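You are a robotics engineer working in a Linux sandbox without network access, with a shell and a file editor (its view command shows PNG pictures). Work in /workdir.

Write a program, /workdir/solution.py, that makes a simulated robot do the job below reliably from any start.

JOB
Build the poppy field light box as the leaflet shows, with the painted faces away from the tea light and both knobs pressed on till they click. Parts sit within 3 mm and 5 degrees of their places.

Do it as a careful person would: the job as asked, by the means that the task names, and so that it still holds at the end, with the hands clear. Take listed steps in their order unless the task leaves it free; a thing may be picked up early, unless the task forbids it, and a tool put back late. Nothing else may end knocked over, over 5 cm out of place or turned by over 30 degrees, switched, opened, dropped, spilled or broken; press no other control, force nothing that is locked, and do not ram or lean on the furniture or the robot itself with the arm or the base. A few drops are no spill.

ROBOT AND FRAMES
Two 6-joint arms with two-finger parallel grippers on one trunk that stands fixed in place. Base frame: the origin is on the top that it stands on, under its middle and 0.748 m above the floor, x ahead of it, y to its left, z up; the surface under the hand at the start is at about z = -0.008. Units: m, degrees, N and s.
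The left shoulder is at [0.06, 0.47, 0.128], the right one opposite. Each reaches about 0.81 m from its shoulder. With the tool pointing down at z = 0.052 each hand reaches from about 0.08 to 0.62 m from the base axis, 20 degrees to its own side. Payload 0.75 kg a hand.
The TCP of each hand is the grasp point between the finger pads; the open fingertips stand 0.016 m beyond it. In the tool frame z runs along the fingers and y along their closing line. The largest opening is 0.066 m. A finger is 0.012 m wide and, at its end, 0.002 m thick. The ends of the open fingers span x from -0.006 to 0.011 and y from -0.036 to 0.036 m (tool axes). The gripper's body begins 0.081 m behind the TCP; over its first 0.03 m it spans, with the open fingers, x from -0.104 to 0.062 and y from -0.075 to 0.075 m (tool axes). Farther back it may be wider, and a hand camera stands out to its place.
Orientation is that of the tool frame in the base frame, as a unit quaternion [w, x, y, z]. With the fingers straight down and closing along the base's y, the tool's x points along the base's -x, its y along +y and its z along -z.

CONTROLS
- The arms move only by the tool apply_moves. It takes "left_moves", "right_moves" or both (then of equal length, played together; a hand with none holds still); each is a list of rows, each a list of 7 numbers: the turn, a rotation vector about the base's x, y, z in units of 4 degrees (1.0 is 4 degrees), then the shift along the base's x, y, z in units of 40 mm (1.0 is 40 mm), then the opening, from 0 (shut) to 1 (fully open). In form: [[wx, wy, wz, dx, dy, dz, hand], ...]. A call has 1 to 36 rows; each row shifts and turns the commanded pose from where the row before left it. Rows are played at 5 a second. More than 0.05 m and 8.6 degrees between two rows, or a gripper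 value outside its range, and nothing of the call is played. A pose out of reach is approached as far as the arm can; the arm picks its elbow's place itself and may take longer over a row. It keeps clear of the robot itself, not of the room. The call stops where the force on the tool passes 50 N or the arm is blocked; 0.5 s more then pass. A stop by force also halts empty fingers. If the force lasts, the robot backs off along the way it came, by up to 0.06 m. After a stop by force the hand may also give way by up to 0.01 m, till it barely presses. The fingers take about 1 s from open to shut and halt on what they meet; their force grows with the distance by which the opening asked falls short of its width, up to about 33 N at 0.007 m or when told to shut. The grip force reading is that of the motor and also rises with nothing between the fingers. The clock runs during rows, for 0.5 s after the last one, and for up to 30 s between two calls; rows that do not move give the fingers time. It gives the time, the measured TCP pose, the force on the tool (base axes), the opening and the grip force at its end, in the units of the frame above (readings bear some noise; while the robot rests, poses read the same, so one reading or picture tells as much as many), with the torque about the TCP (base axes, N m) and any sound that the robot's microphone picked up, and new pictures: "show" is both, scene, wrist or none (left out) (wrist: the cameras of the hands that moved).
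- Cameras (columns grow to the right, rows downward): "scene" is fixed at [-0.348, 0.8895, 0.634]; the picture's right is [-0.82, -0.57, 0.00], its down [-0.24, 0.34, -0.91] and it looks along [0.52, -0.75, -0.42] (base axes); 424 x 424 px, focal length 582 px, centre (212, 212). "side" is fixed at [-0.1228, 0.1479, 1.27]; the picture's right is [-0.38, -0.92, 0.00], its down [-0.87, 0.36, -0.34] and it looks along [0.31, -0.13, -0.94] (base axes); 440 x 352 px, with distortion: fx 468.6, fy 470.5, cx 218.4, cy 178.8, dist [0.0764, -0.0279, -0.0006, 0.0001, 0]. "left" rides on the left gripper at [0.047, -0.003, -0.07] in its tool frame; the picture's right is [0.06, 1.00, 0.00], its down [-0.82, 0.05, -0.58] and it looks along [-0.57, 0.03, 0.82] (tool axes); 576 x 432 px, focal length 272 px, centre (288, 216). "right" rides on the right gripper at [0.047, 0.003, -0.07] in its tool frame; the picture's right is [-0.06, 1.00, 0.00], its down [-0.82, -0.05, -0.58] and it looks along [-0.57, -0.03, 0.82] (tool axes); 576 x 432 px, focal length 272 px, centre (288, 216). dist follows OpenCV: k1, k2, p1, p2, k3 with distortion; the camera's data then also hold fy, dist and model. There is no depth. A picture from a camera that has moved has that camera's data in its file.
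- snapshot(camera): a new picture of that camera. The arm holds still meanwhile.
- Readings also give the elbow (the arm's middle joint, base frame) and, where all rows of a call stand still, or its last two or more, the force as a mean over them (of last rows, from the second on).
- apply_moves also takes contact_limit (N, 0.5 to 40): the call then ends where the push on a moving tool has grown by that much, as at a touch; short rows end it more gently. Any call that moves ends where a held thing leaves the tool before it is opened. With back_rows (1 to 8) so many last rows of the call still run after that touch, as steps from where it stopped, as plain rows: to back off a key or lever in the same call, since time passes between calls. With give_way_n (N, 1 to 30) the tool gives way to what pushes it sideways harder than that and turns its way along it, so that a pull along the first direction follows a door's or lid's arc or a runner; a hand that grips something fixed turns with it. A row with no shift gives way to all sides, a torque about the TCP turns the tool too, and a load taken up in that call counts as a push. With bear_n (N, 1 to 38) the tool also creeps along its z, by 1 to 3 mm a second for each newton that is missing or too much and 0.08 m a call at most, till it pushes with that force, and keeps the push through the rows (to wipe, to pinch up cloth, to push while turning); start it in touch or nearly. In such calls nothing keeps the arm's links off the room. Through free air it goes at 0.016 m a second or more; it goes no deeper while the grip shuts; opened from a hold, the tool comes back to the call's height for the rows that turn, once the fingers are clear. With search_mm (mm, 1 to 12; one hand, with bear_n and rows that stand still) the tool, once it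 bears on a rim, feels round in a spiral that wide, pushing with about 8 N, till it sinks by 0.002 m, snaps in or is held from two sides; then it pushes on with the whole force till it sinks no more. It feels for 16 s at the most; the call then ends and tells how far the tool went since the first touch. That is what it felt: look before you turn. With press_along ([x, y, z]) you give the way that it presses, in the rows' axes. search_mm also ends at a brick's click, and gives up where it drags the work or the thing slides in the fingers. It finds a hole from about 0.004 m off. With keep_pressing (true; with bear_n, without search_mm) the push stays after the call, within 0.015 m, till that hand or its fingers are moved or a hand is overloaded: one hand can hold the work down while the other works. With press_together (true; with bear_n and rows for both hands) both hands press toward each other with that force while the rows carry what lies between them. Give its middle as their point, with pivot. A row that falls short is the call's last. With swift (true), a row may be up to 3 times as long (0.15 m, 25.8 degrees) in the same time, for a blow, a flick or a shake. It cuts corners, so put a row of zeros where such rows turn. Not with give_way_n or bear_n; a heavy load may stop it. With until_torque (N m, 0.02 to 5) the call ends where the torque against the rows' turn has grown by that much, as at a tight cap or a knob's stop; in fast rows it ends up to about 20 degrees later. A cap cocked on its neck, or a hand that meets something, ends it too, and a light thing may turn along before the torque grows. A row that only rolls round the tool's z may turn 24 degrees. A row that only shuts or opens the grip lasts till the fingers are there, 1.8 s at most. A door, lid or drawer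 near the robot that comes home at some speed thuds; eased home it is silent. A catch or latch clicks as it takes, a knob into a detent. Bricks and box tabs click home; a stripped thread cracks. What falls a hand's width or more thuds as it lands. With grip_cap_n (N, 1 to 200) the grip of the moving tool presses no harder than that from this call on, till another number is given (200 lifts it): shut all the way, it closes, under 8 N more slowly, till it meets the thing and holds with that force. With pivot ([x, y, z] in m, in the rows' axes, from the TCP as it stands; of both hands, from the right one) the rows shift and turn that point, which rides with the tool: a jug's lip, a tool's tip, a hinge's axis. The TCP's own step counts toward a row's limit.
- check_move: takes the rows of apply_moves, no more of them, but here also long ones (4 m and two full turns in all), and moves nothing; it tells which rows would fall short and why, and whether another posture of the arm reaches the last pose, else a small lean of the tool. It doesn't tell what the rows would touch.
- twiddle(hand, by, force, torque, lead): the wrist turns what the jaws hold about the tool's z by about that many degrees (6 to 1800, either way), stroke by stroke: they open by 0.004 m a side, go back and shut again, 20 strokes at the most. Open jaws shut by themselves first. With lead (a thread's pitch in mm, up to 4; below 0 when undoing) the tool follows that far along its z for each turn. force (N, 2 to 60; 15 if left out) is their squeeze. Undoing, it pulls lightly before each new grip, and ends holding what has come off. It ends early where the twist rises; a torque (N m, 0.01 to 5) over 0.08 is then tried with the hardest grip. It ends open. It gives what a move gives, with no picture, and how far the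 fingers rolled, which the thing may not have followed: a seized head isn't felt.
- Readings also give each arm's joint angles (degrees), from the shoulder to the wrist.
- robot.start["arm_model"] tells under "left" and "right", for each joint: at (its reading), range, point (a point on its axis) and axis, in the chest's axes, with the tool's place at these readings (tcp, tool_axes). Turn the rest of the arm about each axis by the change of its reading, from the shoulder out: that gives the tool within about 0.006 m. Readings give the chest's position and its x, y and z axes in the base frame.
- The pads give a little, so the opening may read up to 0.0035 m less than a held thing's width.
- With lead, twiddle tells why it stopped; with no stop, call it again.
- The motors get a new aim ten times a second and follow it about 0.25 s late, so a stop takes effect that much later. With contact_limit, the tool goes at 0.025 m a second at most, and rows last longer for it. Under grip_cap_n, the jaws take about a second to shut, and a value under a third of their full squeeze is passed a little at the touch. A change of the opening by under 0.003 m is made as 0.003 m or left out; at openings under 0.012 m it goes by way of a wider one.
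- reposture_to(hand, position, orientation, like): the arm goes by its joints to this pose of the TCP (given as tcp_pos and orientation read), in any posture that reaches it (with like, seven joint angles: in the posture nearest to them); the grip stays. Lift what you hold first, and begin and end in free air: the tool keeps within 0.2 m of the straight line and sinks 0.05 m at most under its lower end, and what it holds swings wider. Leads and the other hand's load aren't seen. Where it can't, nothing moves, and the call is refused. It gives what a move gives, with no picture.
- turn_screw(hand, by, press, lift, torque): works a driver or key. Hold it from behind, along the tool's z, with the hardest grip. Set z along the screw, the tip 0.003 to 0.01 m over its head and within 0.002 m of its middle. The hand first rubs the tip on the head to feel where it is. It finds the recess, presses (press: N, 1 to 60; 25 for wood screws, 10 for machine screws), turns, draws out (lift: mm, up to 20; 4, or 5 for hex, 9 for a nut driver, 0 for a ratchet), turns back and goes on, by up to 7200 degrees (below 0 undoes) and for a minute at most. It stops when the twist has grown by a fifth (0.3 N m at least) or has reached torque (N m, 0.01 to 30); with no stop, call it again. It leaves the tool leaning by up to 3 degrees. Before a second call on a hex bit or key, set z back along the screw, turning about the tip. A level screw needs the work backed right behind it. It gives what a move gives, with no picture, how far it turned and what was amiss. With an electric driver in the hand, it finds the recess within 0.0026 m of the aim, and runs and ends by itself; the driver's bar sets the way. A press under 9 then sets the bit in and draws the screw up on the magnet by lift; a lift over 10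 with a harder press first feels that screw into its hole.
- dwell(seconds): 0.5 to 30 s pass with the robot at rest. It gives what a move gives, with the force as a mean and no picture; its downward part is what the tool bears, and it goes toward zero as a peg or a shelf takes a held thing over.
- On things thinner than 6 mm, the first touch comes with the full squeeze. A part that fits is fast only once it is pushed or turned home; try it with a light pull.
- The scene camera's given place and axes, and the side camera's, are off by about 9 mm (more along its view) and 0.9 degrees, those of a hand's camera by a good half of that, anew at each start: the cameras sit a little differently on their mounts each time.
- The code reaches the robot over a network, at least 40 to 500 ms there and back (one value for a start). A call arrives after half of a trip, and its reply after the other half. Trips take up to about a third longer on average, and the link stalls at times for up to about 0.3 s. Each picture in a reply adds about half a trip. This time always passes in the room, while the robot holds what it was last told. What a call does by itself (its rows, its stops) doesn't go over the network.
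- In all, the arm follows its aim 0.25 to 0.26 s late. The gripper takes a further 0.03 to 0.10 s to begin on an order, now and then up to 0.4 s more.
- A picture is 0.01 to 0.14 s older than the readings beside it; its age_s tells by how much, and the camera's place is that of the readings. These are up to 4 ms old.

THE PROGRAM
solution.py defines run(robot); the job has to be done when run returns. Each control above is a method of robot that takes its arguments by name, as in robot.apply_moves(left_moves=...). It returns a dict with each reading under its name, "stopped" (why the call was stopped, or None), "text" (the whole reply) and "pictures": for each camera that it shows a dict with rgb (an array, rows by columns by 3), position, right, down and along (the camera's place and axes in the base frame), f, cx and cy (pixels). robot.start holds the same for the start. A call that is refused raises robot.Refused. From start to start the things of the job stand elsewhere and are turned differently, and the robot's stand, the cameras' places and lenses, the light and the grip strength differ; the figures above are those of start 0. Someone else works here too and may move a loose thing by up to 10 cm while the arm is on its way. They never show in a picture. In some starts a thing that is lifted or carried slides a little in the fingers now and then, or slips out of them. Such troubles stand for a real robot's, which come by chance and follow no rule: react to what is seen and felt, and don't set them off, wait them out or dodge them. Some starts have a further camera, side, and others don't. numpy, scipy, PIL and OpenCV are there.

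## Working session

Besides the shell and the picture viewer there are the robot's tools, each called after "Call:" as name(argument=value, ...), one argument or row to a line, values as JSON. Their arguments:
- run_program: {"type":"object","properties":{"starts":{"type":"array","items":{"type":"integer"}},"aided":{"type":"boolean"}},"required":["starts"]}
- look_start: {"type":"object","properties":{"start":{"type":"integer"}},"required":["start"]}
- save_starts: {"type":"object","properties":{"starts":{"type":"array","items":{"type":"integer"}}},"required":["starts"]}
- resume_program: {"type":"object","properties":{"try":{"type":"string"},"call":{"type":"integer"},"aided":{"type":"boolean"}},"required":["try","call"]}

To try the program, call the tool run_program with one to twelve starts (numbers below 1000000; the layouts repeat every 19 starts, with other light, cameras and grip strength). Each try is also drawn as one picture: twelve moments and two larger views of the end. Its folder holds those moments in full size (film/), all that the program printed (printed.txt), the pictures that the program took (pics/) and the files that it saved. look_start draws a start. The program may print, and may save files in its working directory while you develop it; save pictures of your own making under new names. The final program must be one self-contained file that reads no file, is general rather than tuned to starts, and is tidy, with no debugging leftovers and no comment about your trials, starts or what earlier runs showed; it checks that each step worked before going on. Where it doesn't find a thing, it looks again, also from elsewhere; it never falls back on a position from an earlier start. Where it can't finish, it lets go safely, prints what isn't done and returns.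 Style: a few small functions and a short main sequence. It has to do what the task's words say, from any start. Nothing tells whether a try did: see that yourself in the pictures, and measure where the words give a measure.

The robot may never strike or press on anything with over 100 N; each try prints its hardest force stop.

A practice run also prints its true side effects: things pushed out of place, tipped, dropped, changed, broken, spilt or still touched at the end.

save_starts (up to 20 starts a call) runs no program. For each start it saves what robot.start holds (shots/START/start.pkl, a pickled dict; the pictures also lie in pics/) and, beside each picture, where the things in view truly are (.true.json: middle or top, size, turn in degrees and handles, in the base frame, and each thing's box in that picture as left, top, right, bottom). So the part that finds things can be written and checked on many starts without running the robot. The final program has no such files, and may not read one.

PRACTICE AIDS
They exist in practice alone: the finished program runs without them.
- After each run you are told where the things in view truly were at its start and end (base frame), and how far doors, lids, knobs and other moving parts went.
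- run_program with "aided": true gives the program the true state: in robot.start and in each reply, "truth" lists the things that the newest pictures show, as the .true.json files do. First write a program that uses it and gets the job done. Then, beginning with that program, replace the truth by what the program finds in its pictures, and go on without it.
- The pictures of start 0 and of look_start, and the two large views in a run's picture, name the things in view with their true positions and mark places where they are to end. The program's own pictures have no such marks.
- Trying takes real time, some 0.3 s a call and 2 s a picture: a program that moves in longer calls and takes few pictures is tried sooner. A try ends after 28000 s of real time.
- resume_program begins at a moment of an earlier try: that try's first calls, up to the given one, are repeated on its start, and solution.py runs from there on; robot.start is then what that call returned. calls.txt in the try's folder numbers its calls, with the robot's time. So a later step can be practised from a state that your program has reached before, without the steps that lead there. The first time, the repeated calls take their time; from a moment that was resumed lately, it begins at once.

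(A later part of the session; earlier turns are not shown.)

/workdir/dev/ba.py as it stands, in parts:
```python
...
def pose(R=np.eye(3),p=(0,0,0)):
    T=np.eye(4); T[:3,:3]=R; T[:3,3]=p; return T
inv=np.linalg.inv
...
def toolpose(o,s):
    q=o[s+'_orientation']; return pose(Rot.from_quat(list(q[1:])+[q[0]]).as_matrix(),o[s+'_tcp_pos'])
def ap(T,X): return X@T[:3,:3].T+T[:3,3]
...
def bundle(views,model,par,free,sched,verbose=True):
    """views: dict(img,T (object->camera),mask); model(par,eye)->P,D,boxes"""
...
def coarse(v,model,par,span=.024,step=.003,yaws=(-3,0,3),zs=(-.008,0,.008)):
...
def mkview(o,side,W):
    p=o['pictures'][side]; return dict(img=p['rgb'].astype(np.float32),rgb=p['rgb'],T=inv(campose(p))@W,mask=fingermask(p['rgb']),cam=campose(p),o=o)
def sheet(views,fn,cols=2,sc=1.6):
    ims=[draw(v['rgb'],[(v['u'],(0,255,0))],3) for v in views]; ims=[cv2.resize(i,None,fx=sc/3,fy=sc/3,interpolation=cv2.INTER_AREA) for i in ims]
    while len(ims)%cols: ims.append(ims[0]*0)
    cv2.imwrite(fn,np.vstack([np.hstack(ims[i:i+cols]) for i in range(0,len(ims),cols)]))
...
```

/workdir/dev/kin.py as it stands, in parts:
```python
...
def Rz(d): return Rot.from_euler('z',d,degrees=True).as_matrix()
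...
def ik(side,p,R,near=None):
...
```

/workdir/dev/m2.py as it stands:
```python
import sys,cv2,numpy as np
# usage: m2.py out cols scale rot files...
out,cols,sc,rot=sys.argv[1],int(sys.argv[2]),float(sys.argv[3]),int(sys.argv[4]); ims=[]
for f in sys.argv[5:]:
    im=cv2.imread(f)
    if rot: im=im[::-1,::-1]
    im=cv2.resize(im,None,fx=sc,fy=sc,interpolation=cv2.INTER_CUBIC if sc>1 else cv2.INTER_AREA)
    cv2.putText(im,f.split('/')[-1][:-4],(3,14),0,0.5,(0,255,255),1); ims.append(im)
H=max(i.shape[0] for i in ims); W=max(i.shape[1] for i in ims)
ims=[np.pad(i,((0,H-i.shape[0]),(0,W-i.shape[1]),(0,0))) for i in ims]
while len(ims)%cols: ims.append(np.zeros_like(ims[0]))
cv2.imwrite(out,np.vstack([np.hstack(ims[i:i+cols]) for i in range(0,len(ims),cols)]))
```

Call:
run_program(
  starts=[0],
)

```text
start 0: the program ran to its end; ended at 207 s after 176 calls; force stops 0; side effects: none; picture: runs/005_start0/film.png
truly, at the start (base frame, m): grooved base middle [0.262, 0.016, 0.055], turned -85.0 degrees; green grass panel middle [0.294, 0.231, 0.048], turned -85.0 degrees; red poppy panel middle [0.186, 0.221, 0.048], turned -85.0 degrees; yellow wheat panel middle [0.33, 0.234, 0.048], turned -85.0 degrees; purple hill panel middle [0.258, 0.227, 0.048], turned -85.0 degrees; blue sky panel middle [0.222, 0.224, 0.048], turned -85.0 degrees; side wall middle [0.358, -0.13, 0.042], turned -88.0 degrees; side wall middle [0.36, -0.182, 0.042], turned -88.0 degrees; case roof middle [0.225, -0.217, 0.01], turned -88.0 degrees; electric tea light middle [0.389, -0.266, 0.016], turned -88.0 degrees; dark wooden knob middle [0.353, -0.217, 0.007], turned 97.0 degrees; dark wooden knob middle [0.33, -0.295, 0.01], turned -88.0 degrees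; light box leaflet middle [0.532, 0.031, 0.124], turned -89.0 degrees; cut-out board middle [0.258, 0.227, 0.001], turned -85.0 degrees; case parts board middle [0.293, -0.215, 0.0], turned -88.0 degrees; yellow t-shirt middle [0.343, 0.463, 0.014], its own corners (two of the hem, then the upper outer ends) [[0.317, 0.414, -0.007], [0.285, 0.474, -0.007], [0.312, 0.51, -0.007], [0.414, 0.387, -0.007]], the middle of its top edge [0.334, 0.491, 0.022], 29% lying open
truly, at the end (base frame, m): grooved base middle [0.262, 0.016, 0.055], turned -85.0 degrees; green grass panel middle [0.294, 0.231, 0.048], turned -85.0 degrees; red poppy panel middle [0.186, 0.221, 0.048], turned -85.0 degrees; yellow wheat panel middle [0.33, 0.234, 0.048], turned -85.0 degrees; purple hill panel middle [0.258, 0.227, 0.048], turned -85.0 degrees; blue sky panel middle [0.222, 0.224, 0.048], turned -85.0 degrees; side wall middle [0.358, -0.13, 0.042], turned -88.0 degrees; side wall middle [0.36, -0.182, 0.042], turned -88.0 degrees; case roof middle [0.225, -0.217, 0.01], turned -88.0 degrees; electric tea light middle [0.389, -0.266, 0.016], turned -88.0 degrees; dark wooden knob middle [0.353, -0.217, 0.007], turned 97.0 degrees; dark wooden knob middle [0.33, -0.295, 0.01], turned -88.0 degrees; cut-out board middle [0.258, 0.227, 0.001], turned -85.0 degrees; light box leaflet middle [0.532, 0.031, 0.124], turned -89.0 degrees; case parts board middle [0.293, -0.215, 0.0], turned -88.0 degrees; yellow t-shirt middle [0.343, 0.463, 0.014], its own corners (two of the hem, then the upper outer ends) [[0.317, 0.414, -0.007], [0.285, 0.474, -0.007], [0.312, 0.51, -0.007], [0.414, 0.387, -0.007]], the middle of its top edge [0.334, 0.491, 0.022], 29% lying open
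2 0.15] err [-0.8  0.1 -5.7] rot [0.52 1.56 0.25] f [ 1.  -1.8 -2.1] w 0.066 None t 138.6
left cmd [0.25 0.02 0.15] err [-0.1  0.2 -5.2] rot [0.61 1.48 0.12] f [ 3.5 -7.8  1.8] w 0.066 None t 139.6
left cmd [0.25 0.02 0.15] err [-0.3 -0.3 -5.5] rot [0.54 1.39 0.15] f [ 2.1 -4.3 -1.8] w 0.066 None t 140.5
left cmd [0.25 0.02 0.15] err [-0.5 -0.4 -5.4] rot [ 0.36  1.55 -0.2 ] f [ 1.1 -4.3 -0.2] w 0.066 None t 141.6
left cmd [0.25 0.02 0.15] err [ 0.1 -0.2 -5.4] rot [0.52 1.39 0.09] f [ 0.6 -2.7 -0.5] w 0.066 None t 142.7
left cmd [0.25 0.02 0.15] err [-0.4 -0.4 -5.4] rot [ 0.51  1.56 -0.27] f [ 1.1 -4.6 -0.1] w 0.066 None t 143.6
left cmd [0.25 0.02 0.15] err [ 0.   0.6 -5.4] rot [0.75 1.33 0.03] f [-0.3  2.6 -2.8] w 0.066 None t 144.5
left cmd [0.24 0.1  0.24] err [ 0.2 -3.4 -5.2] rot [ 0.69 -0.23 -0.46] f [ 3.9 -9.9  2.4] w 0.066 None t 159.3
left cmd [0.24 0.1  0.24] err [ 0.7 -2.  -4.2] rot [ 0.8  -0.23 -0.11] f [  5.2 -10.1   5. ] w 0.0 None t 162.2
left cmd [0.24 0.1  0.24] err [ 0.3 -1.8 -4.5] rot [ 0.69 -0.23 -0.11] f [ 4.3 -9.8  3.4] w 0.0039 None t 164.6
left cmd [0.24 0.1  0.24] err [ 0.1 -1.5 -4.6] rot [ 0.69  0.   -0.23] f [-0.2 -1.6 -1.7] w 0.0131 None t 167.0
left cmd [0.24 0.1  0.24] err [ 0.9 -1.2 -4.4] rot [ 0.8  -0.23  0.23] f [ 3.5 -8.8  3.9] w 0.04 None t 169.7
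left cmd [0.24 0.1  0.24] err [ 0.2 -1.4 -4.5] rot [0.8  0.   0.11] f [ 1.1 -1.8 -2.4] w 0.066 None t 172.3
right cmd [ 0.24   -0.0558  0.3242] err [-0.9 -2.9 -2.5] rot [-0.31  0.89  0.57] f [-5.4 -5.1 -3.4] w 0.066 None t 176.5
left cmd [0.24 0.1  0.24] err [ 0.2 -1.4 -4.4] rot [0.8  0.   0.11] f [ 0.8 -2.5 -1.2] w 0.066 None t 178.2
left cmd [0.24 0.1  0.24] err [ 0.7 -1.7 -4.4] rot [ 0.69 -0.23  0.11] f [  4.6 -10.3   3. ] w 0.0 None t 181.1
left cmd [0.24 0.1  0.24] err [-0.2 -1.9 -4.4] rot [0.37 0.59 0.08] f [ 5.1 -8.5  3.8] w 0.0 None t 184.3
left cmd [0.24 0.1  0.24] err [ 0.  -0.1 -1.6] rot [0.41 1.38 0.16] f [-0.1 -0.4 -1.3] w 0.0 None t 187.5
left cmd [0.24 0.1  0.24] err [-0.1 -0.2 -1.6] rot [0.41 1.38 0.16] f [ 1.2 -2.7  2. ] w 0.066 None t 190.3
left cmd [0.24 0.1  0.24] err [0.1 1.1 2. ] rot [0.79 1.69 0.28] f [-3.1  7.3 -3.2] w 0.066 None t 193.5
left cmd [0.24 0.1  0.24] err [ 0.9 -0.1 -2.5] rot [ 1.41 -0.41 -0.08] f [-1.9  3.7 -4.2] w 0.066 None t 200.5
left cmd [0.24 0.1  0.24] err [0.3 0.7 1.6] rot [ 1.54 -0.41 -0.32] f [-2.3  6.3 -3.5] w 0.066 None t 203.8
left cmd [0.24 0.1  0.24] err [0.4 0.8 1.6] rot [ 1.62 -0.49  0.  ] f [-1.5  3.1 -1.8] w 0.0 None t 206.6
```

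```bash
cd /workdir/dev; cat > an1.py <<'E'
from ba import *
np.set_printoptions(linewidth=200,suppress=True)
L=pickle.load(open('/workdir/runs/005_start0/log.pkl','rb'))
for i,(tag,o) in enumerate(L):
    if 'cp' not in o: continue
    if tag in('step0',) and i%2: continue
    if tag[:4]=='turn' and i%2: continue
    T=toolpose(o,'left'); qc=ik('left',o['cp'],o['cR']); q=ik('left',T[:3,3],T[:3,:3])
    if tag in('step1','step2','turn1','dwell'): print(tag,np.round((o['cp']-[.25,.02,.15])*1000).astype(int),np.round((T[:3,3]-[.25,.02,.15])*1000,1),np.round(q-qc,2),np.round(q,2),o['left_force'])
E
python3 an1.py; cd ..;  P=runs/005_start0/pics; ls $P/*right.png; python3 dev/m2.py dev/m.png 3 1.15 1 $(ls $P/*right.png | tail -9);  python3 dev/m2.py dev/m1.png 2 1.3 1 $(ls $P/*left.png | tail -5 | head -4)
```

```text
step1 [0 2 0] [-1.1  0.8 -1. ] [-0.24  0.6  -0.78  1.    0.74 -0.51] [ 66.78  27.04  66.64   1.    86.88 -18.5 ] [2.2, -5.0, 2.0]
step1 [0 4 0] [-0.9  2.7 -3.2] [-0.27  0.96 -0.93  1.04  0.89 -0.55] [ 66.66  26.99  67.16   1.04  86.78 -18.63] [2.9, -8.0, 2.1]
step1 [0 6 0] [-1.1  4.9 -7.3] [-0.29  1.33 -0.75  1.12  0.8  -0.59] [ 66.54  26.95  68.     1.12  86.43 -18.76] [4.5, -12.5, 1.6]
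step1 [0 8 0] [-1.3  6.4 -9.3] [-0.26  1.74 -1.01  1.15  1.02 -0.57] [ 66.48  26.95  68.4    1.15  86.4  -18.83] [5.8, -13.1, 1.3]
step1 [ 0 10  0] [-1.   8.9 -8.8] [-0.3   1.57 -0.82  1.1   0.9  -0.61] [ 66.35  26.38  69.23   1.1   86.04 -18.96] [6.4, -13.0, 1.5]
step1 [ 0 12  0] [-0.7 10.8 -8.5] [-0.32  1.6  -0.93  1.1   0.97 -0.64] [ 66.23  26.02  69.76   1.1   85.87 -19.09] [5.6, -13.1, 0.7]
step1 [ 0 14  0] [-1.5 12.3 -8.3] [-0.21  1.63 -0.99  1.1   1.01 -0.53] [ 66.24  25.64  70.33   1.1   85.68 -19.08] [5.5, -13.1, 0.9]
step1 [ 0 16  0] [-1.4 14.2 -8.6] [-0.17  1.69 -1.03  0.99  1.04 -0.49] [ 66.18  25.32  70.91   0.99  85.47 -19.13] [5.2, -12.5, 1.8]
step1 [ 0 14  0] [-1.4 14.2 -8.6] [-0.27  1.3  -0.41  0.99  0.8  -0.58] [ 66.18  25.32  70.91   0.99  85.47 -19.13] [2.2, -6.2, -1.7]
step1 [ 0 12  0] [-1.  13.9 -7.7] [-0.44  0.75  0.29  1.11  0.35 -0.77] [ 66.1   25.16  70.98   1.11  85.25 -19.22] [-1.0, 2.3, -2.7]
step1 [ 0 10  0] [ 0.1 11.7 -4.1] [-0.52  0.45  0.07  1.03  0.4  -0.83] [ 66.12  25.26  70.12   1.03  85.54 -19.18] [-1.8, 6.0, -3.1]
step1 [0 8 0] [ 0.6 10.3 -0.8] [-0.59  0.03  0.11  1.    0.42 -0.72] [ 66.15  25.25  69.51   1.    85.81 -18.99] [-3.4, 8.3, -2.9]
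step1 [0 6 0] [1.4 8.6 1.1] [-0.69 -0.19  0.1   1.01  0.4  -0.82] [ 66.14  25.43  68.85   1.01  86.03 -18.99] [-3.8, 10.6, -3.4]
step1 [0 4 0] [0.8 6.6 1.1] [-0.63 -0.24  0.19  1.01  0.36 -0.75] [ 66.3   25.78  68.28   1.01  86.24 -18.83] [-3.7, 11.0, -2.8]
step1 [0 2 0] [0.8 4.2 1.1] [-0.65 -0.2   0.12  1.12  0.34 -0.78] [ 66.37  26.24  67.54   1.12  86.47 -18.76] [-4.9, 9.0, -3.7]
step1 [0 0 0] [1.6 2.3 0.7] [-0.69 -0.11  0.05  1.01  0.36 -0.81] [ 66.42  26.75  66.79   1.01  86.76 -18.7 ] [-5.1, 10.9, -3.0]
step1 [ 0 -2  0] [ 1.2 -0.3  0.7] [-0.62 -0.02 -0.09  1.01  0.41 -0.73] [ 66.58  27.25  65.97   1.01  87.08 -18.53] [-4.0, 10.1, -3.0]
step1 [ 0 -4  0] [ 1.2 -2.3  0.9] [-0.62 -0.03 -0.12  1.01  0.45 -0.72] [ 66.67  27.67  65.24   1.01  87.39 -18.43] [-4.9, 10.9, -3.6]
step1 [ 0 -6  0] [ 1.  -4.3  0.9] [-0.59 -0.05 -0.09  1.01  0.43 -0.69] [ 66.79  28.08  64.57   1.01  87.65 -18.31] [-4.0, 10.2, -3.1]
step1 [ 0 -8  0] [ 0.9 -6.5  0.3] [-0.57 -0.01 -0.04  1.01  0.34 -0.67] [ 66.9   28.55  63.9    1.01  87.84 -18.2 ] [-4.3, 10.0, -3.2]
step1 [  0 -10   0] [ 1.1 -8.3  0. ] [-0.6  -0.03  0.06  1.02  0.27 -0.69] [ 66.96  28.97  63.28   1.02  88.05 -18.14] [-4.5, 11.5, -3.2]
step1 [  0 -12   0] [ 1.3 -9.6  0.7] [-0.65 -0.18  0.17  1.02  0.3  -0.74] [ 66.99  29.27  62.65   1.02  88.38 -18.09] [-3.6, 11.2, -4.3]
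step1 [  0 -14   0] [  1.1 -11.9   1. ] [-0.66 -0.17  0.11  1.12  0.31 -0.74] [ 67.08  29.72  61.84   1.12  88.69 -18.01] [-4.6, 10.9, -3.2]
step1 [  0 -16   0] [  1.6 -14.    0.4] [-0.66 -0.06  0.03  1.02  0.32 -0.74] [ 67.16  30.28  61.01   1.02  89.   -17.92] [-4.6, 10.8, -2.6]
step1 [  0 -14   0] [  1.5 -14.1   0.4] [-0.56  0.4  -0.75  1.02  0.63 -0.63] [ 67.17  30.29  60.99   1.02  89.01 -17.9 ] [-0.6, 2.4, 0.5]
step1 [  0 -12   0] [  0.5 -12.1  -3.1] [-0.51  0.81 -0.76  1.15  0.8  -0.6 ] [ 67.14  30.26  61.72   1.15  88.88 -17.95] [4.6, -7.0, 2.4]
step1 [  0 -10   0] [ -0.1 -10.6  -7.8] [-0.4   1.47 -0.95  1.08  1.   -0.4 ] [ 67.16  30.47  62.27   1.08  88.78 -17.85] [5.1, -11.9, 2.5]
step1 [ 0 -8  0] [ -0.7  -9.1 -10.6] [-0.35  1.73 -0.84  1.17  0.84 -0.62] [ 67.12  30.3   63.1    1.17  88.33 -18.15] [6.0, -13.4, 2.5]
step1 [ 0 -6  0] [-0.4 -7.2 -9.3] [-0.31  1.71 -1.05  1.02  1.01 -0.58] [ 67.07  29.84  63.61   1.02  88.22 -18.2 ] [6.0, -13.8, 1.6]
step1 [ 0 -4  0] [ -0.8  -5.7 -10.3] [-0.31  1.84 -1.06  1.16  0.95 -0.59] [ 66.98  29.54  64.3    1.16  87.89 -18.3 ] [6.1, -13.6, 1.2]
step1 [ 0 -2  0] [-1.4 -3.6 -9.9] [-0.25  1.76 -0.98  1.16  0.96 -0.53] [ 66.95  29.03  65.08   1.16  87.63 -18.33] [4.7, -14.3, 2.5]
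step1 [0 0 0] [-0.9 -1.3 -9.8] [-0.32  1.73 -0.95  1.16  0.95 -0.61] [ 66.79  28.59  65.8    1.16  87.36 -18.5 ] [4.8, -13.7, 1.2]
step2 [0 0 2] [-0.9 -1.2 -8.8] [-0.3   1.64 -0.6   1.11  0.6  -0.59] [ 66.81  28.47  65.8    1.11  87.36 -18.48] [2.9, -9.8, -0.9]
step2 [0 0 4] [-1.3  0.  -8.7] [-0.27  1.61 -0.19  1.    0.52 -0.54] [ 66.84  28.42  65.87   1.    87.65 -18.43] [0.5, -1.5, -3.3]
step2 [0 0 6] [-1.8  0.4 -8. ] [-0.25  1.58  0.12  1.05  0.35 -0.44] [ 66.86  28.36  65.83   1.05  87.85 -18.33] [0.7, -1.7, -4.6]
step2 [0 0 8] [-1.1 -0.5 -4.2] [-0.29  1.59 -0.24  1.06  0.45 -0.55] [ 66.82  28.35  65.12   1.06  88.32 -18.45] [0.3, -1.5, -4.3]
step2 [ 0  0 10] [-1.4 -0.1 -3.2] [-0.25  1.6  -0.07  1.    0.41 -0.51] [ 66.86  28.35  64.94   1.    88.65 -18.4 ] [0.7, -0.5, -4.4]
step2 [ 0  0 12] [-1.6 -0.1 -2. ] [-0.29  1.62  0.04  1.15  0.33 -0.55] [ 66.82  28.36  64.69   1.15  88.95 -18.44] [1.2, -1.4, -5.2]
step2 [ 0  0 14] [-1.1 -0.3  0.5] [-0.28  1.65 -0.09  1.    0.39 -0.52] [ 66.83  28.37  64.18   1.    89.38 -18.41] [1.4, -3.8, -4.3]
step2 [ 0  0 16] [-1.4 -0.3  1.9] [-0.26  1.7  -0.06  1.04  0.4  -0.5 ] [ 66.85  28.42  63.85   1.04  89.78 -18.39] [0.7, -2.8, -4.4]
step2 [ 0  0 14] [-1.4 -0.3  2.3] [-0.26  1.69 -0.5   1.04  0.86 -0.5 ] [ 66.85  28.41  63.78   1.04  89.85 -18.39] [3.0, -6.9, -1.1]
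step2 [ 0  0 12] [-0.5 -0.9  2.8] [-0.38  1.64 -0.9   1.16  1.01 -0.62] [ 66.73  28.37  63.74   1.16  89.63 -18.51] [5.7, -13.4, 1.4]
step2 [ 0  0 10] [-0.5 -1.2  1.7] [-0.33  1.53 -0.9   1.06  0.9  -0.57] [ 66.78  28.28  64.11   1.06  89.15 -18.46] [6.0, -13.5, 1.9]
step2 [0 0 8] [-0.9 -0.5 -1.5] [-0.35  1.53 -0.67  1.16  0.88 -0.61] [ 66.76  28.3   64.69   1.16  88.75 -18.5 ] [5.8, -13.4, 1.8]
step2 [0 0 6] [-0.6 -0.6 -2.9] [-0.36  1.49 -0.73  1.11  0.87 -0.63] [ 66.75  28.28  64.99   1.11  88.37 -18.52] [5.2, -12.6, 2.4]
step2 [0 0 4] [-0.8 -0.6 -4.6] [-0.34  1.48 -0.76  1.11  0.92 -0.61] [ 66.77  28.28  65.31   1.11  88.05 -18.5 ] [6.4, -12.4, 2.3]
step2 [0 0 2] [-0.7 -0.6 -6.1] [-0.35  1.48 -0.86  1.11  1.02 -0.63] [ 66.76  28.31  65.54   1.11  87.78 -18.52] [4.4, -12.4, 2.4]
step2 [0 0 0] [-0.8 -0.4 -8.3] [-0.35  1.44 -0.76  1.11  0.95 -0.63] [ 66.76  28.3   65.99   1.11  87.35 -18.53] [5.4, -12.9, 2.4]
step2 [ 0  0 -2] [ -1.   -0.2 -11.2] [-0.34  1.41 -0.52  1.11  0.75 -0.63] [ 66.77  28.29  66.55   1.11  86.79 -18.52] [5.0, -13.6, 1.2]
step2 [ 0  0 -4] [ -0.9  -0.4 -11.5] [-0.32  1.35 -0.75  1.07  0.94 -0.61] [ 66.79  28.27  66.65   1.07  86.61 -18.51] [4.4, -10.0, 1.3]
step2 [ 0  0 -6] [ -0.8   0.2 -13.8] [-0.36  1.24 -0.52  1.07  0.81 -0.5 ] [ 66.75  28.2   67.21   1.07  86.13 -18.39] [5.3, -13.1, 1.5]
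step2 [ 0  0 -8] [ -0.7  -0.4 -14.7] [-0.37  1.24 -0.73  1.13  0.87 -0.52] [ 66.74  28.23  67.32   1.13  85.83 -18.41] [3.9, -12.5, 2.1]
step2 [  0   0 -10] [ -0.9  -0.4 -17. ] [-0.34  1.23 -0.66  1.13  0.81 -0.5 ] [ 66.77  28.26  67.71   1.13  85.41 -18.39] [3.7, -8.7, 1.3]
step2 [  0   0 -12] [ -0.7  -0.8 -17.9] [-0.31  1.14 -0.73  1.03  0.76 -0.47] [ 66.8   28.22  67.95   1.03  85.   -18.36] [4.6, -10.2, 1.7]
step2 [  0   0 -14] [ -0.8  -0.1 -20.8] [-0.35  1.1  -0.49  1.08  0.66 -0.52] [ 66.76  28.22  68.5    1.08  84.55 -18.41] [4.1, -11.3, 0.9]
step2 [  0   0 -16] [ -0.8  -0.2 -21.3] [-0.33  1.   -0.62  1.03  0.79 -0.49] [ 66.78  28.18  68.68   1.03  84.32 -18.39] [4.7, -9.7, 2.2]
step2 [  0   0 -14] [ -0.8  -0.2 -21.3] [-0.33  1.05 -0.32  1.03  0.43 -0.49] [ 66.78  28.18  68.68   1.03  84.32 -18.39] [0.8, -4.0, -0.5]
step2 [  0   0 -12] [ -1.1   0.2 -21.4] [-0.35  1.16 -0.08  1.13  0.3  -0.53] [ 66.76  28.23  68.61   1.13  84.54 -18.42] [1.4, -0.5, -3.6]
step2 [  0   0 -10] [ -1.3   1.2 -21.3] [-0.33  1.21  0.2   1.01  0.27 -0.49] [ 66.78  28.24  68.57   1.01  84.87 -18.38] [0.5, -1.5, -4.4]
step2 [ 0  0 -8] [ -1.6   1.  -20.1] [-0.31  1.31  0.19  1.06  0.29 -0.47] [ 66.8   28.31  68.24   1.06  85.24 -18.36] [-0.3, -0.9, -5.3]
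step2 [ 0  0 -6] [ -1.6   1.4 -18.3] [-0.3   1.35  0.18  1.    0.42 -0.61] [ 66.81  28.3   67.91   1.    85.73 -18.5 ] [-0.2, -0.4, -5.2]
step2 [ 0  0 -4] [ -1.3   0.9 -15.4] [-0.33  1.32  0.04  1.06  0.43 -0.64] [ 66.78  28.24  67.44   1.06  86.1  -18.53] [-1.3, 0.3, -4.8]
step2 [ 0  0 -2] [ -1.1   0.6 -13.1] [-0.34  1.39 -0.13  1.05  0.53 -0.64] [ 66.77  28.27  66.95   1.05  86.56 -18.53] [-0.8, 0.7, -4.7]
step2 [0 0 0] [ -1.2   0.5 -11.3] [-0.32  1.39 -0.1   1.06  0.49 -0.62] [ 66.79  28.25  66.64   1.06  86.89 -18.51] [-0.8, -0.2, -3.5]
turn1 [0 0 0] [-1.4  0.6  0.9] [-0.31  0.09 -0.3   1.06  0.66 -0.57] [ 66.35  27.32  65.84   2.16  87.76 -18.97] [-4.3, 10.1, -2.8]
turn1 [0 0 0] [-0.9  0.5  0.9] [-0.32  0.23 -0.51  0.95  0.83 -0.46] [ 65.9   27.85  65.02   3.15  88.65 -19.35] [-2.9, 7.8, -1.2]
turn1 [0 0 0] [ 1.1  0.4 -1.5] [-0.67  0.61 -0.68  1.3   0.8  -0.69] [ 65.99  27.84  65.46   2.4   87.91 -19.09] [2.7, -5.1, 2.3]
turn1 [0 0 0] [ 1.6  0.2 -5. ] [-0.73  1.   -0.66  1.34  0.7  -0.78] [ 66.38  27.85  66.08   1.34  87.1  -18.67] [5.6, -9.7, 2.5]
turn1 [0 0 0] [ 1.9  0.1 -6.2] [-0.73  1.35 -1.02  1.28  1.06 -0.79] [ 66.83  27.84  66.33   0.17  86.77 -18.15] [4.5, -11.0, 2.2]
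turn1 [0 0 0] [ 2.1  0.2 -9.4] [-0.8   1.52 -0.71  1.39  0.73 -0.72] [ 67.22  27.66  67.23  -0.84  85.75 -17.53] [6.4, -12.9, 1.7]
turn1 [0 0 0] [-0.3  1.1 -9.5] [-0.35  1.27 -0.26  0.82  0.72 -0.14] [ 67.21  27.76  67.08  -0.3   86.42 -17.5 ] [-0.1, 0.7, -3.8]
turn1 [0 0 0] [-0.7  0.9 -5.7] [-0.32  0.92 -0.4   0.87  0.85 -0.59] [ 66.79  27.78  66.34   0.87  87.25 -18.48] [-1.5, 1.9, -2.7]
dwell [0 0 0] [-0.1  0.8 -5.3] [-0.47  0.91 -0.47  1.08  0.83 -0.5 ] [ 66.64  27.77  66.27   1.08  87.23 -18.39] [-2.5, 4.5, -2.6]
dwell [0 0 0] [-0.1  0.8 -5.3] [-0.47  0.91 -0.47  1.08  0.83 -0.5 ] [ 66.64  27.77  66.27   1.08  87.23 -18.39] [-1.8, 4.7, -4.3]
dwell [0 0 0] [-0.1  0.8 -5.3] [-0.47  0.91 -0.47  1.08  0.83 -0.5 ] [ 66.64  27.77  66.27   1.08  87.23 -18.39] [-1.1, 4.5, -3.1]
runs/005_start0/pics/000_right.png
runs/005_start0/pics/187_right.png
runs/005_start0/pics/189_right.png
runs/005_start0/pics/192_right.png
runs/005_start0/pics/194_right.png
runs/005_start0/pics/196_right.png
runs/005_start0/pics/198_right.png
runs/005_start0/pics/201_right.png
runs/005_start0/pics/203_right.png
runs/005_start0/pics/205_right.png
```

View /workdir/dev/m.png

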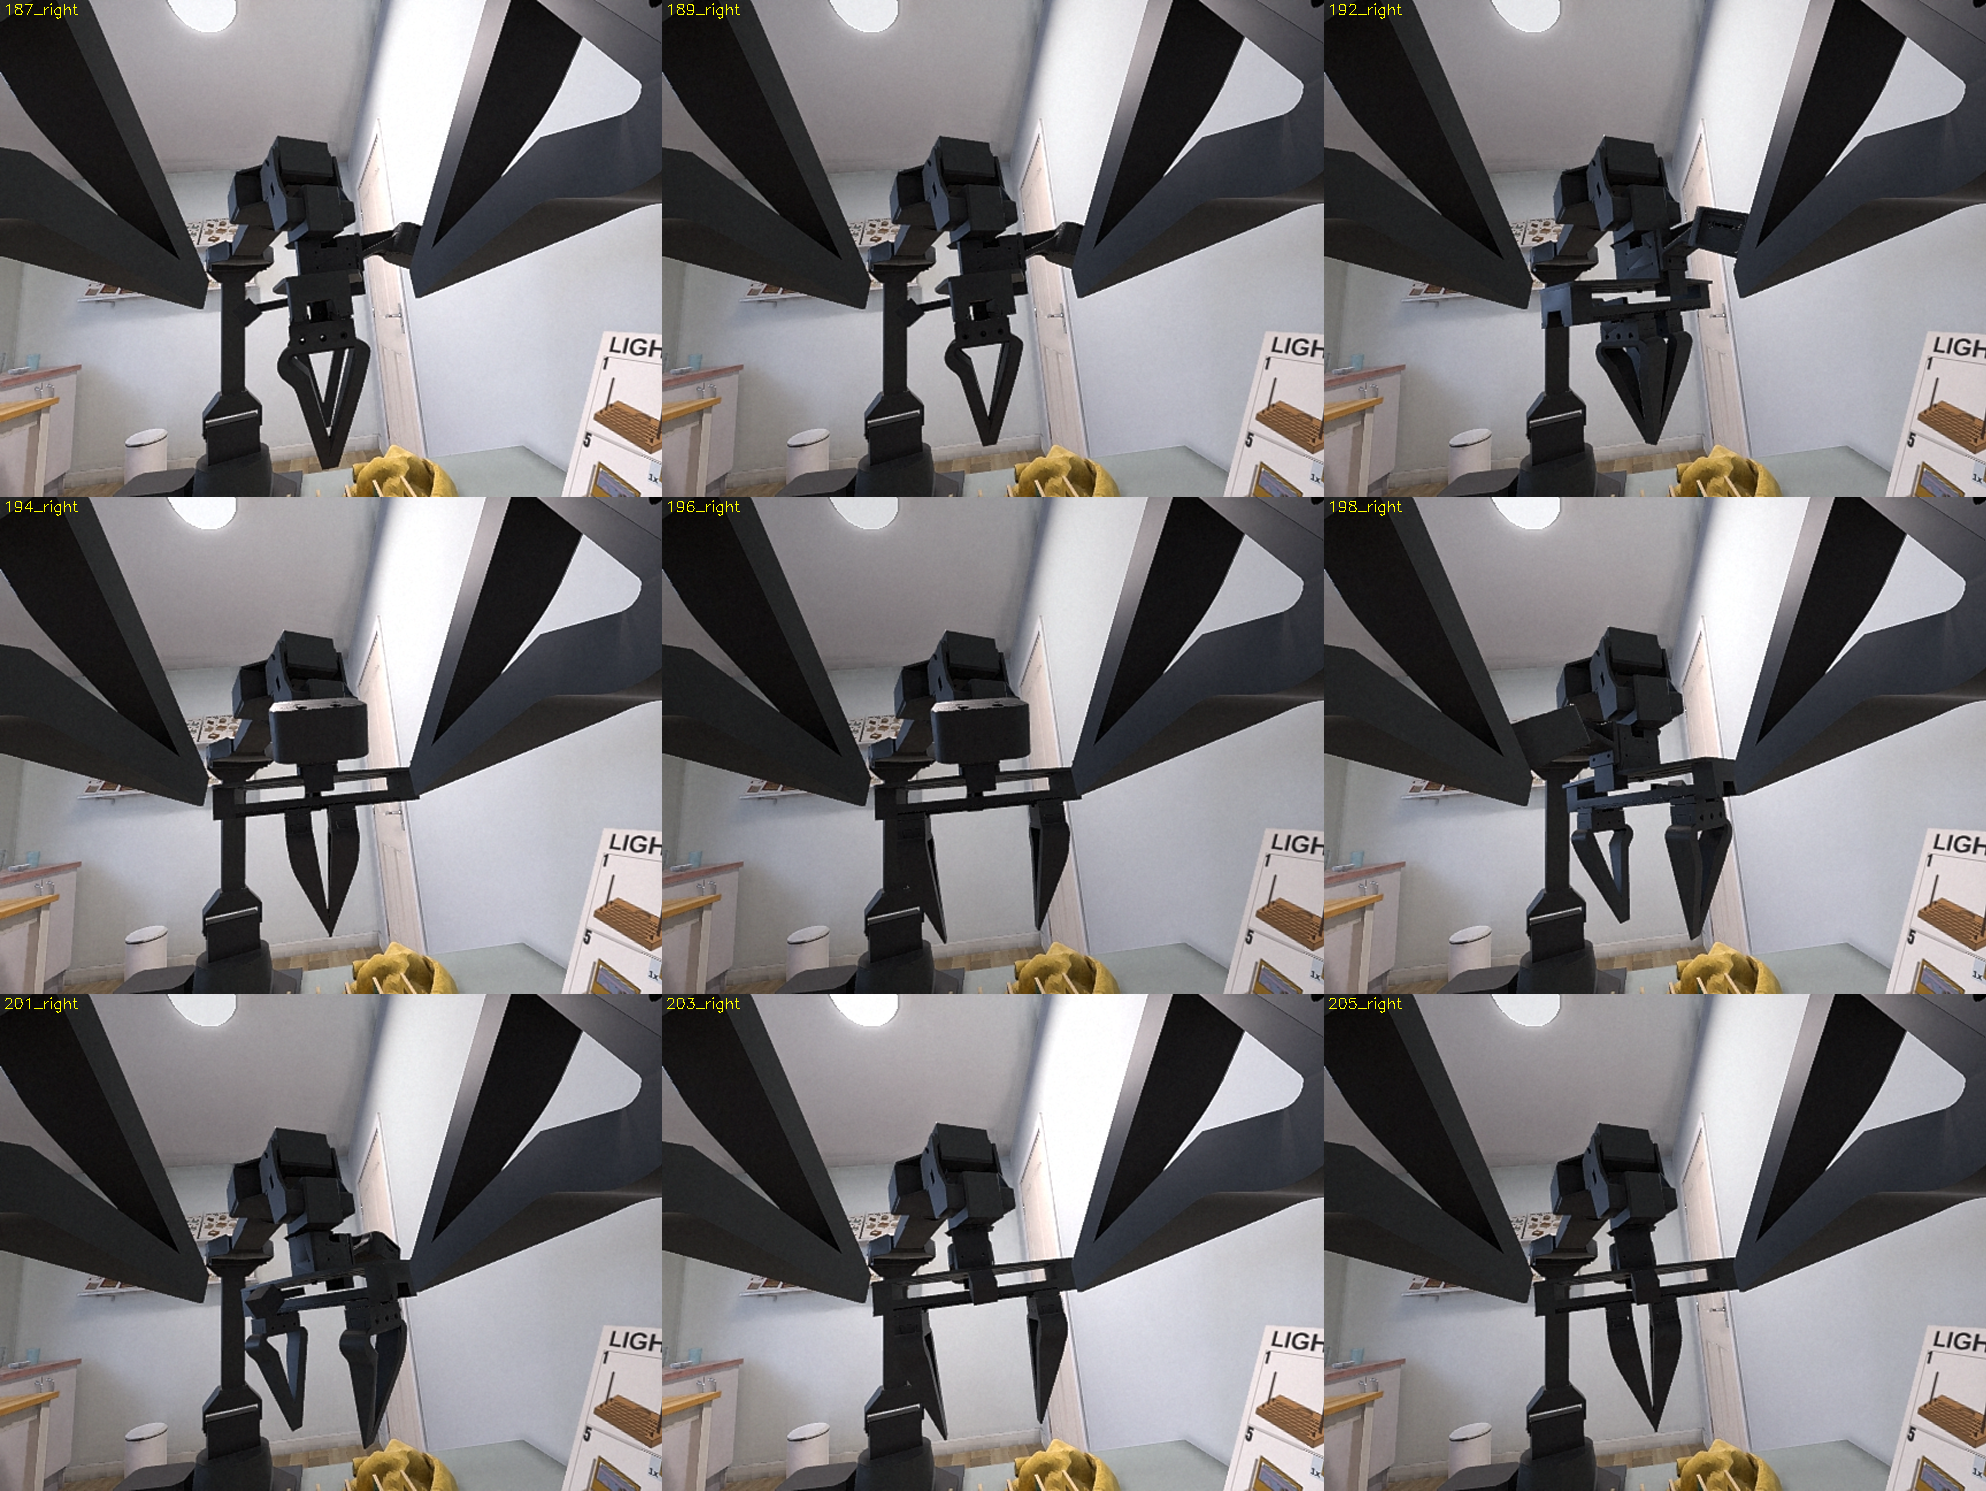

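View /workdir/dev/m1.png

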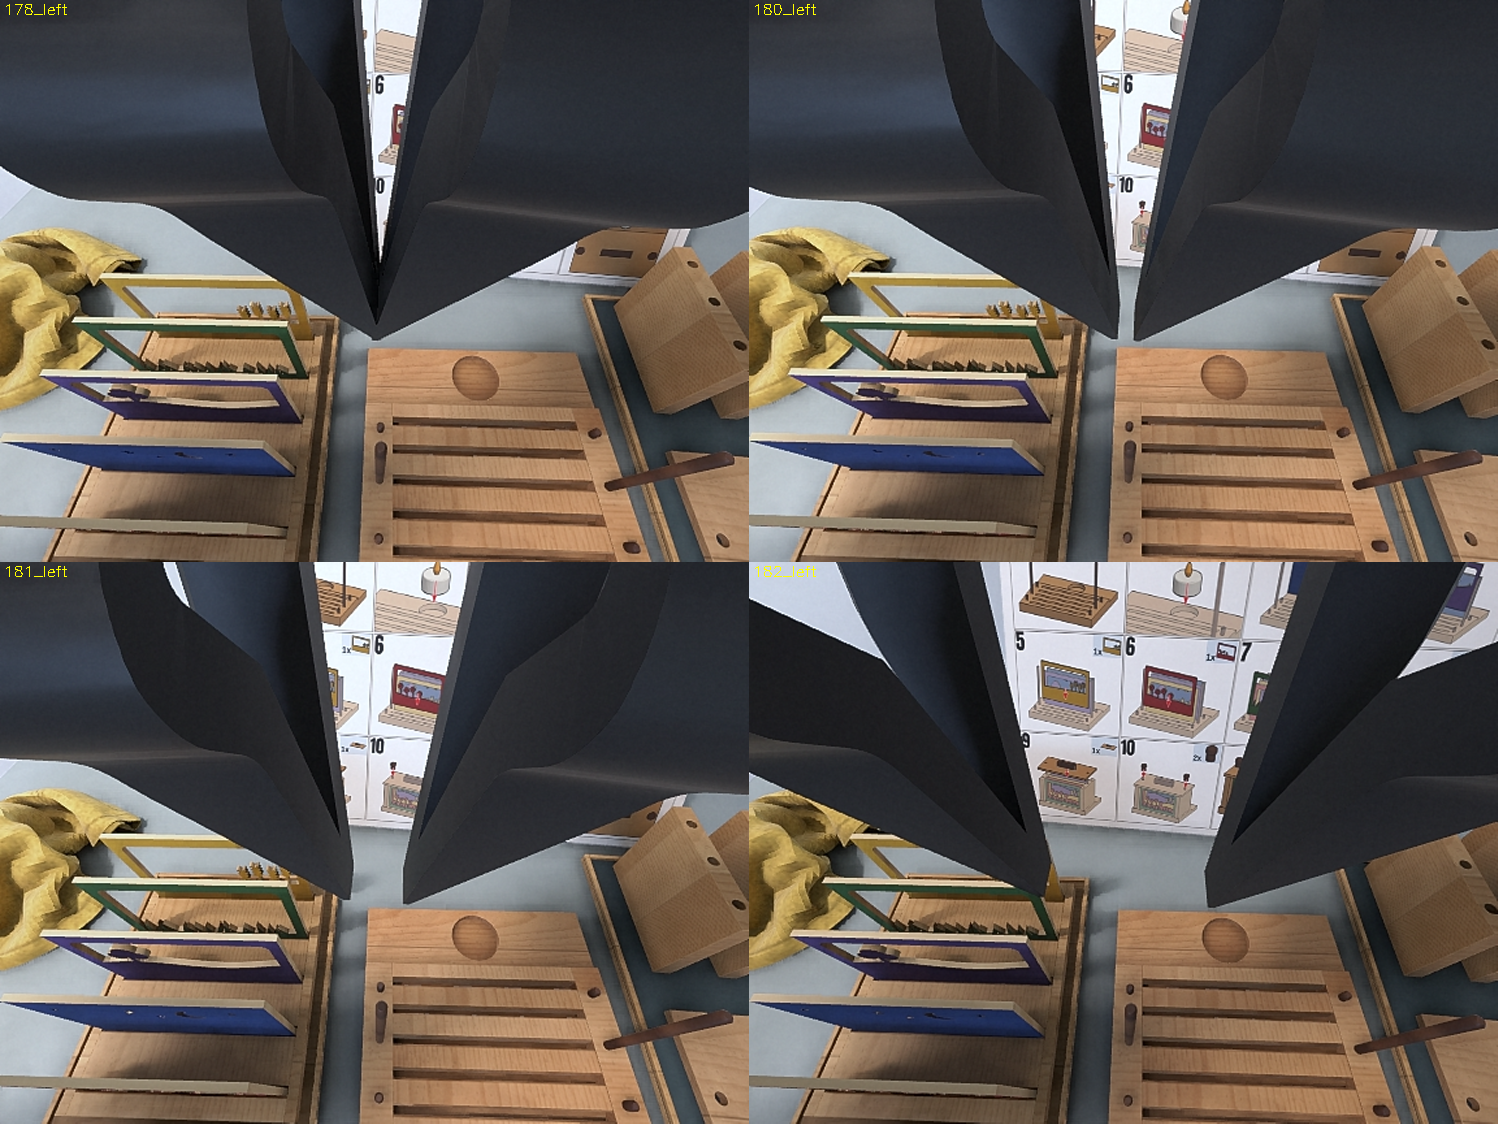

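```bash
cd /workdir/dev
cat > an2.py <<'E'
from ba import *
from ba_base import model
np.set_printoptions(linewidth=200,suppress=True)
par=dict(h1=.020,h2=.015,ys=.029,yc=-.025,pitch=.02,gw=.0034,gl=.0708,rx=.08,rr=.0029,dy=.034,dr=.0029,dh=.010,top=.126,ty=.054,tr=.0197,L=.092,y0=-.079,y1=.079,cr=.0018,rise=0)
L=pickle.load(open('/workdir/runs/005_start0/log.pkl','rb'))
B=pose(Rz(-85),[0.262,0.016,-0.008])
V=[mkview(o,'left',B) for tag,o in L if 'cp' in o and o['pictures']]
E=None
for v in V:
    if E is None: coarse(v,model,par); bundle([v],model,par,[],[(10,6,0),(8,4,0)],False)
    else: v['T']=inv(E@v['cam'])@B
    bundle([v],model,par,[],[(8,4,0),(5,2,0),(3,1,0),(3,1,0)],False)
    C=B@inv(v['T']); t=toolpose(v['o'],'left'); E=C@inv(v['cam'])
    print(np.round((t[:3,3]-[.25,.02,.15])*1000,1),np.round((ap(E,t[None,:3,3])[0]-t[:3,3])*1000,1),np.round(Rot.from_matrix(E[:3,:3]).as_rotvec(degrees=True),2),np.round(ik('left',t[:3,3],t[:3,:3])-ik('left',v['o']['cp'],v['o']['cR']),1),len(v['u']))
sheet(V[:2],'m.png',2,1.2)
E
python3 an2.py
```

```text
[6.1 0.9 1.3] [-0.1 -3.1 -7.3] [ 0.65 -1.22  2.97] [-0.3 -0.  -0.2  1.1  0.6 -0.4] 243
[14.3  1.   0.4] [ 0.1 -3.  -7.3] [ 0.63 -1.24  3.  ] [-0.3 -0.1  0.   1.2  0.4 -0.4] 238
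[ 9.8  0.4 -1.6] [ 0.5 -3.2 -7. ] [ 0.62 -1.28  3.02] [-0.6  0.7 -0.9  1.1  0.9 -0.8] 247
[ 2.4  0.2 -7.6] [ 0.2 -3.3 -7.3] [ 0.72 -1.33  3.08] [-0.7  1.4 -0.8  1.1  0.8 -0.8] 243
[-6.3 -0.1 -9.5] [ 0.6 -2.9 -7.7] [ 0.65 -1.28  3.03] [-0.6  1.6 -0.8  1.   0.9 -0.7] 237
[-14.9   0.3  -9.2] [ 0.4 -3.1 -7.7] [ 0.63 -1.33  3.05] [-0.6  1.5 -0.6  1.1  0.8 -0.9] 237
[-10.    1.   -7.8] [-0.2 -3.2 -7.7] [ 0.67 -1.29  2.92] [-0.3  0.9  0.1  1.   0.4 -0.4] 237
[-1.2  0.9 -1.2] [-0.1 -3.5 -7.3] [ 0.71 -1.25  3.  ] [-0.3  0.2 -0.   1.   0.4 -0.6] 238
[-1.3  6.4 -9.3] [ 0.6 -3.1 -7.4] [ 0.71 -1.3   3.01] [-0.3  1.7 -1.   1.2  1.  -0.6] 252
[-1.4 14.2 -8.6] [ 0.5 -2.8 -7.2] [ 0.74 -1.28  2.97] [-0.2  1.7 -1.   1.   1.  -0.5] 268
[ 0.6 10.3 -0.8] [ 0.5 -3.  -7.7] [ 0.68 -1.22  3.  ] [-0.6  0.   0.1  1.   0.4 -0.7] 260
[1.6 2.3 0.7] [ 0.2 -3.2 -7.3] [ 0.71 -1.26  3.06] [-0.7 -0.1  0.1  1.   0.4 -0.8] 243
[ 0.9 -6.5  0.3] [ 0.7 -2.8 -7.4] [ 0.57 -1.24  3.06] [-0.6 -0.  -0.   1.   0.3 -0.7] 232
[  1.6 -14.    0.4] [ 0.5 -3.5 -7.4] [ 0.68 -1.27  3.14] [-0.7 -0.1  0.   1.   0.3 -0.7] 227
[ -0.7  -9.1 -10.6] [ 0.3 -3.  -7.6] [ 0.65 -1.26  2.98] [-0.3  1.7 -0.8  1.2  0.8 -0.6] 232
[-0.9 -1.3 -9.8] [ 0.4 -3.1 -7.4] [ 0.65 -1.3   3.02] [-0.3  1.7 -0.9  1.2  1.  -0.6] 243
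[-1.1 -0.5 -4.2] [ 0.5 -3.1 -7.4] [ 0.72 -1.29  3.02] [-0.3  1.6 -0.2  1.1  0.4 -0.6] 243
[-1.4 -0.3  1.9] [ 0.3 -3.2 -7.5] [ 0.65 -1.35  3.1 ] [-0.3  1.7 -0.1  1.   0.4 -0.5] 241
[-0.9 -0.5 -1.5] [ 0.4 -4.  -6.5] [ 0.73 -1.35  3.08] [-0.4  1.5 -0.7  1.2  0.9 -0.6] 241
[-0.8 -0.4 -8.3] [ 0.4 -3.3 -7.5] [ 0.71 -1.33  3.02] [-0.3  1.4 -0.8  1.1  1.  -0.6] 243
[ -0.7  -0.4 -14.7] [ 0.3 -3.2 -7.5] [ 0.65 -1.27  2.96] [-0.4  1.2 -0.7  1.1  0.9 -0.5] 241
[ -0.8  -0.2 -21.3] [ 0.4 -3.3 -7.4] [ 0.78 -1.29  2.97] [-0.3  1.  -0.6  1.   0.8 -0.5] 234
[ -1.6   1.  -20.1] [ 0.3 -3.  -7.6] [ 0.64 -1.28  2.95] [-0.3  1.3  0.2  1.1  0.3 -0.5] 232
[ -1.2   0.5 -11.3] [ 0.4 -3.1 -7.3] [ 0.59 -1.29  3.  ] [-0.3  1.4 -0.1  1.1  0.5 -0.6] 243
[0.5 1.9 0.4] [ 0.3 -3.1 -7.6] [ 0.68 -1.39  3.1 ] [-0.7 -0.1  0.   1.3  0.4 -0.5] 253
[ 0.  -0.6 -9.9] [ 0.1 -2.8 -7.2] [ 0.66 -1.28  2.98] [-0.3  1.7 -0.9  0.8  0.9 -0.2] 245
[-0.2 -0.1 -9.8] [-0.  -3.2 -7.6] [ 0.68 -1.16  2.92] [-0.5  1.8 -1.1  1.3  1.4 -0.7] 234
[ 1.1  1.6 -1. ] [ 0.3 -3.1 -7.4] [ 0.62 -1.25  3.03] [-0.7  0.1  0.1  1.2  0.2 -0.8] 242
[-0.9  0.5  0.9] [-0.1 -3.2 -7.7] [ 0.85 -1.28  3.04] [-0.3  0.2 -0.5  1.   0.8 -0.5] 241
[ 1.6  0.2 -5. ] [ 0.3 -2.9 -7.3] [ 0.61 -1.27  3.06] [-0.7  1.  -0.7  1.3  0.7 -0.8] 243
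[ 2.1  0.2 -9.4] [ 0.4 -3.6 -7. ] [ 0.68 -1.3   3.02] [-0.8  1.5 -0.7  1.4  0.7 -0.7] 239
[-0.7  0.9 -5.7] [ 0.4 -3.4 -7.6] [ 0.68 -1.34  3.04] [-0.3  0.9 -0.4  0.9  0.9 -0.6] 242
[-0.4  0.5 -5.7] [ 0.5 -3.3 -7.6] [ 0.65 -1.23  3.01] [-0.4  0.9 -0.4  0.9  0.7 -0.5] 238
[ 0.3 -0.4 -5.8] [ 0.3 -3.1 -7.4] [ 0.62 -1.27  3.  ] [-0.4  1.  -0.4  0.9  0.5 -0.1] 249
[-0.3 -0.3 -5.5] [ 0.5 -2.9 -7.7] [ 0.68 -1.31  3.01] [-0.4  0.9 -0.5  1.1  0.6 -0.3] 241
[ 0.   0.6 -5.4] [ 0.4 -3.4 -7.3] [ 0.64 -1.26  3.  ] [-0.4  0.9 -0.5  0.9  0.8 -0.4] 242
```

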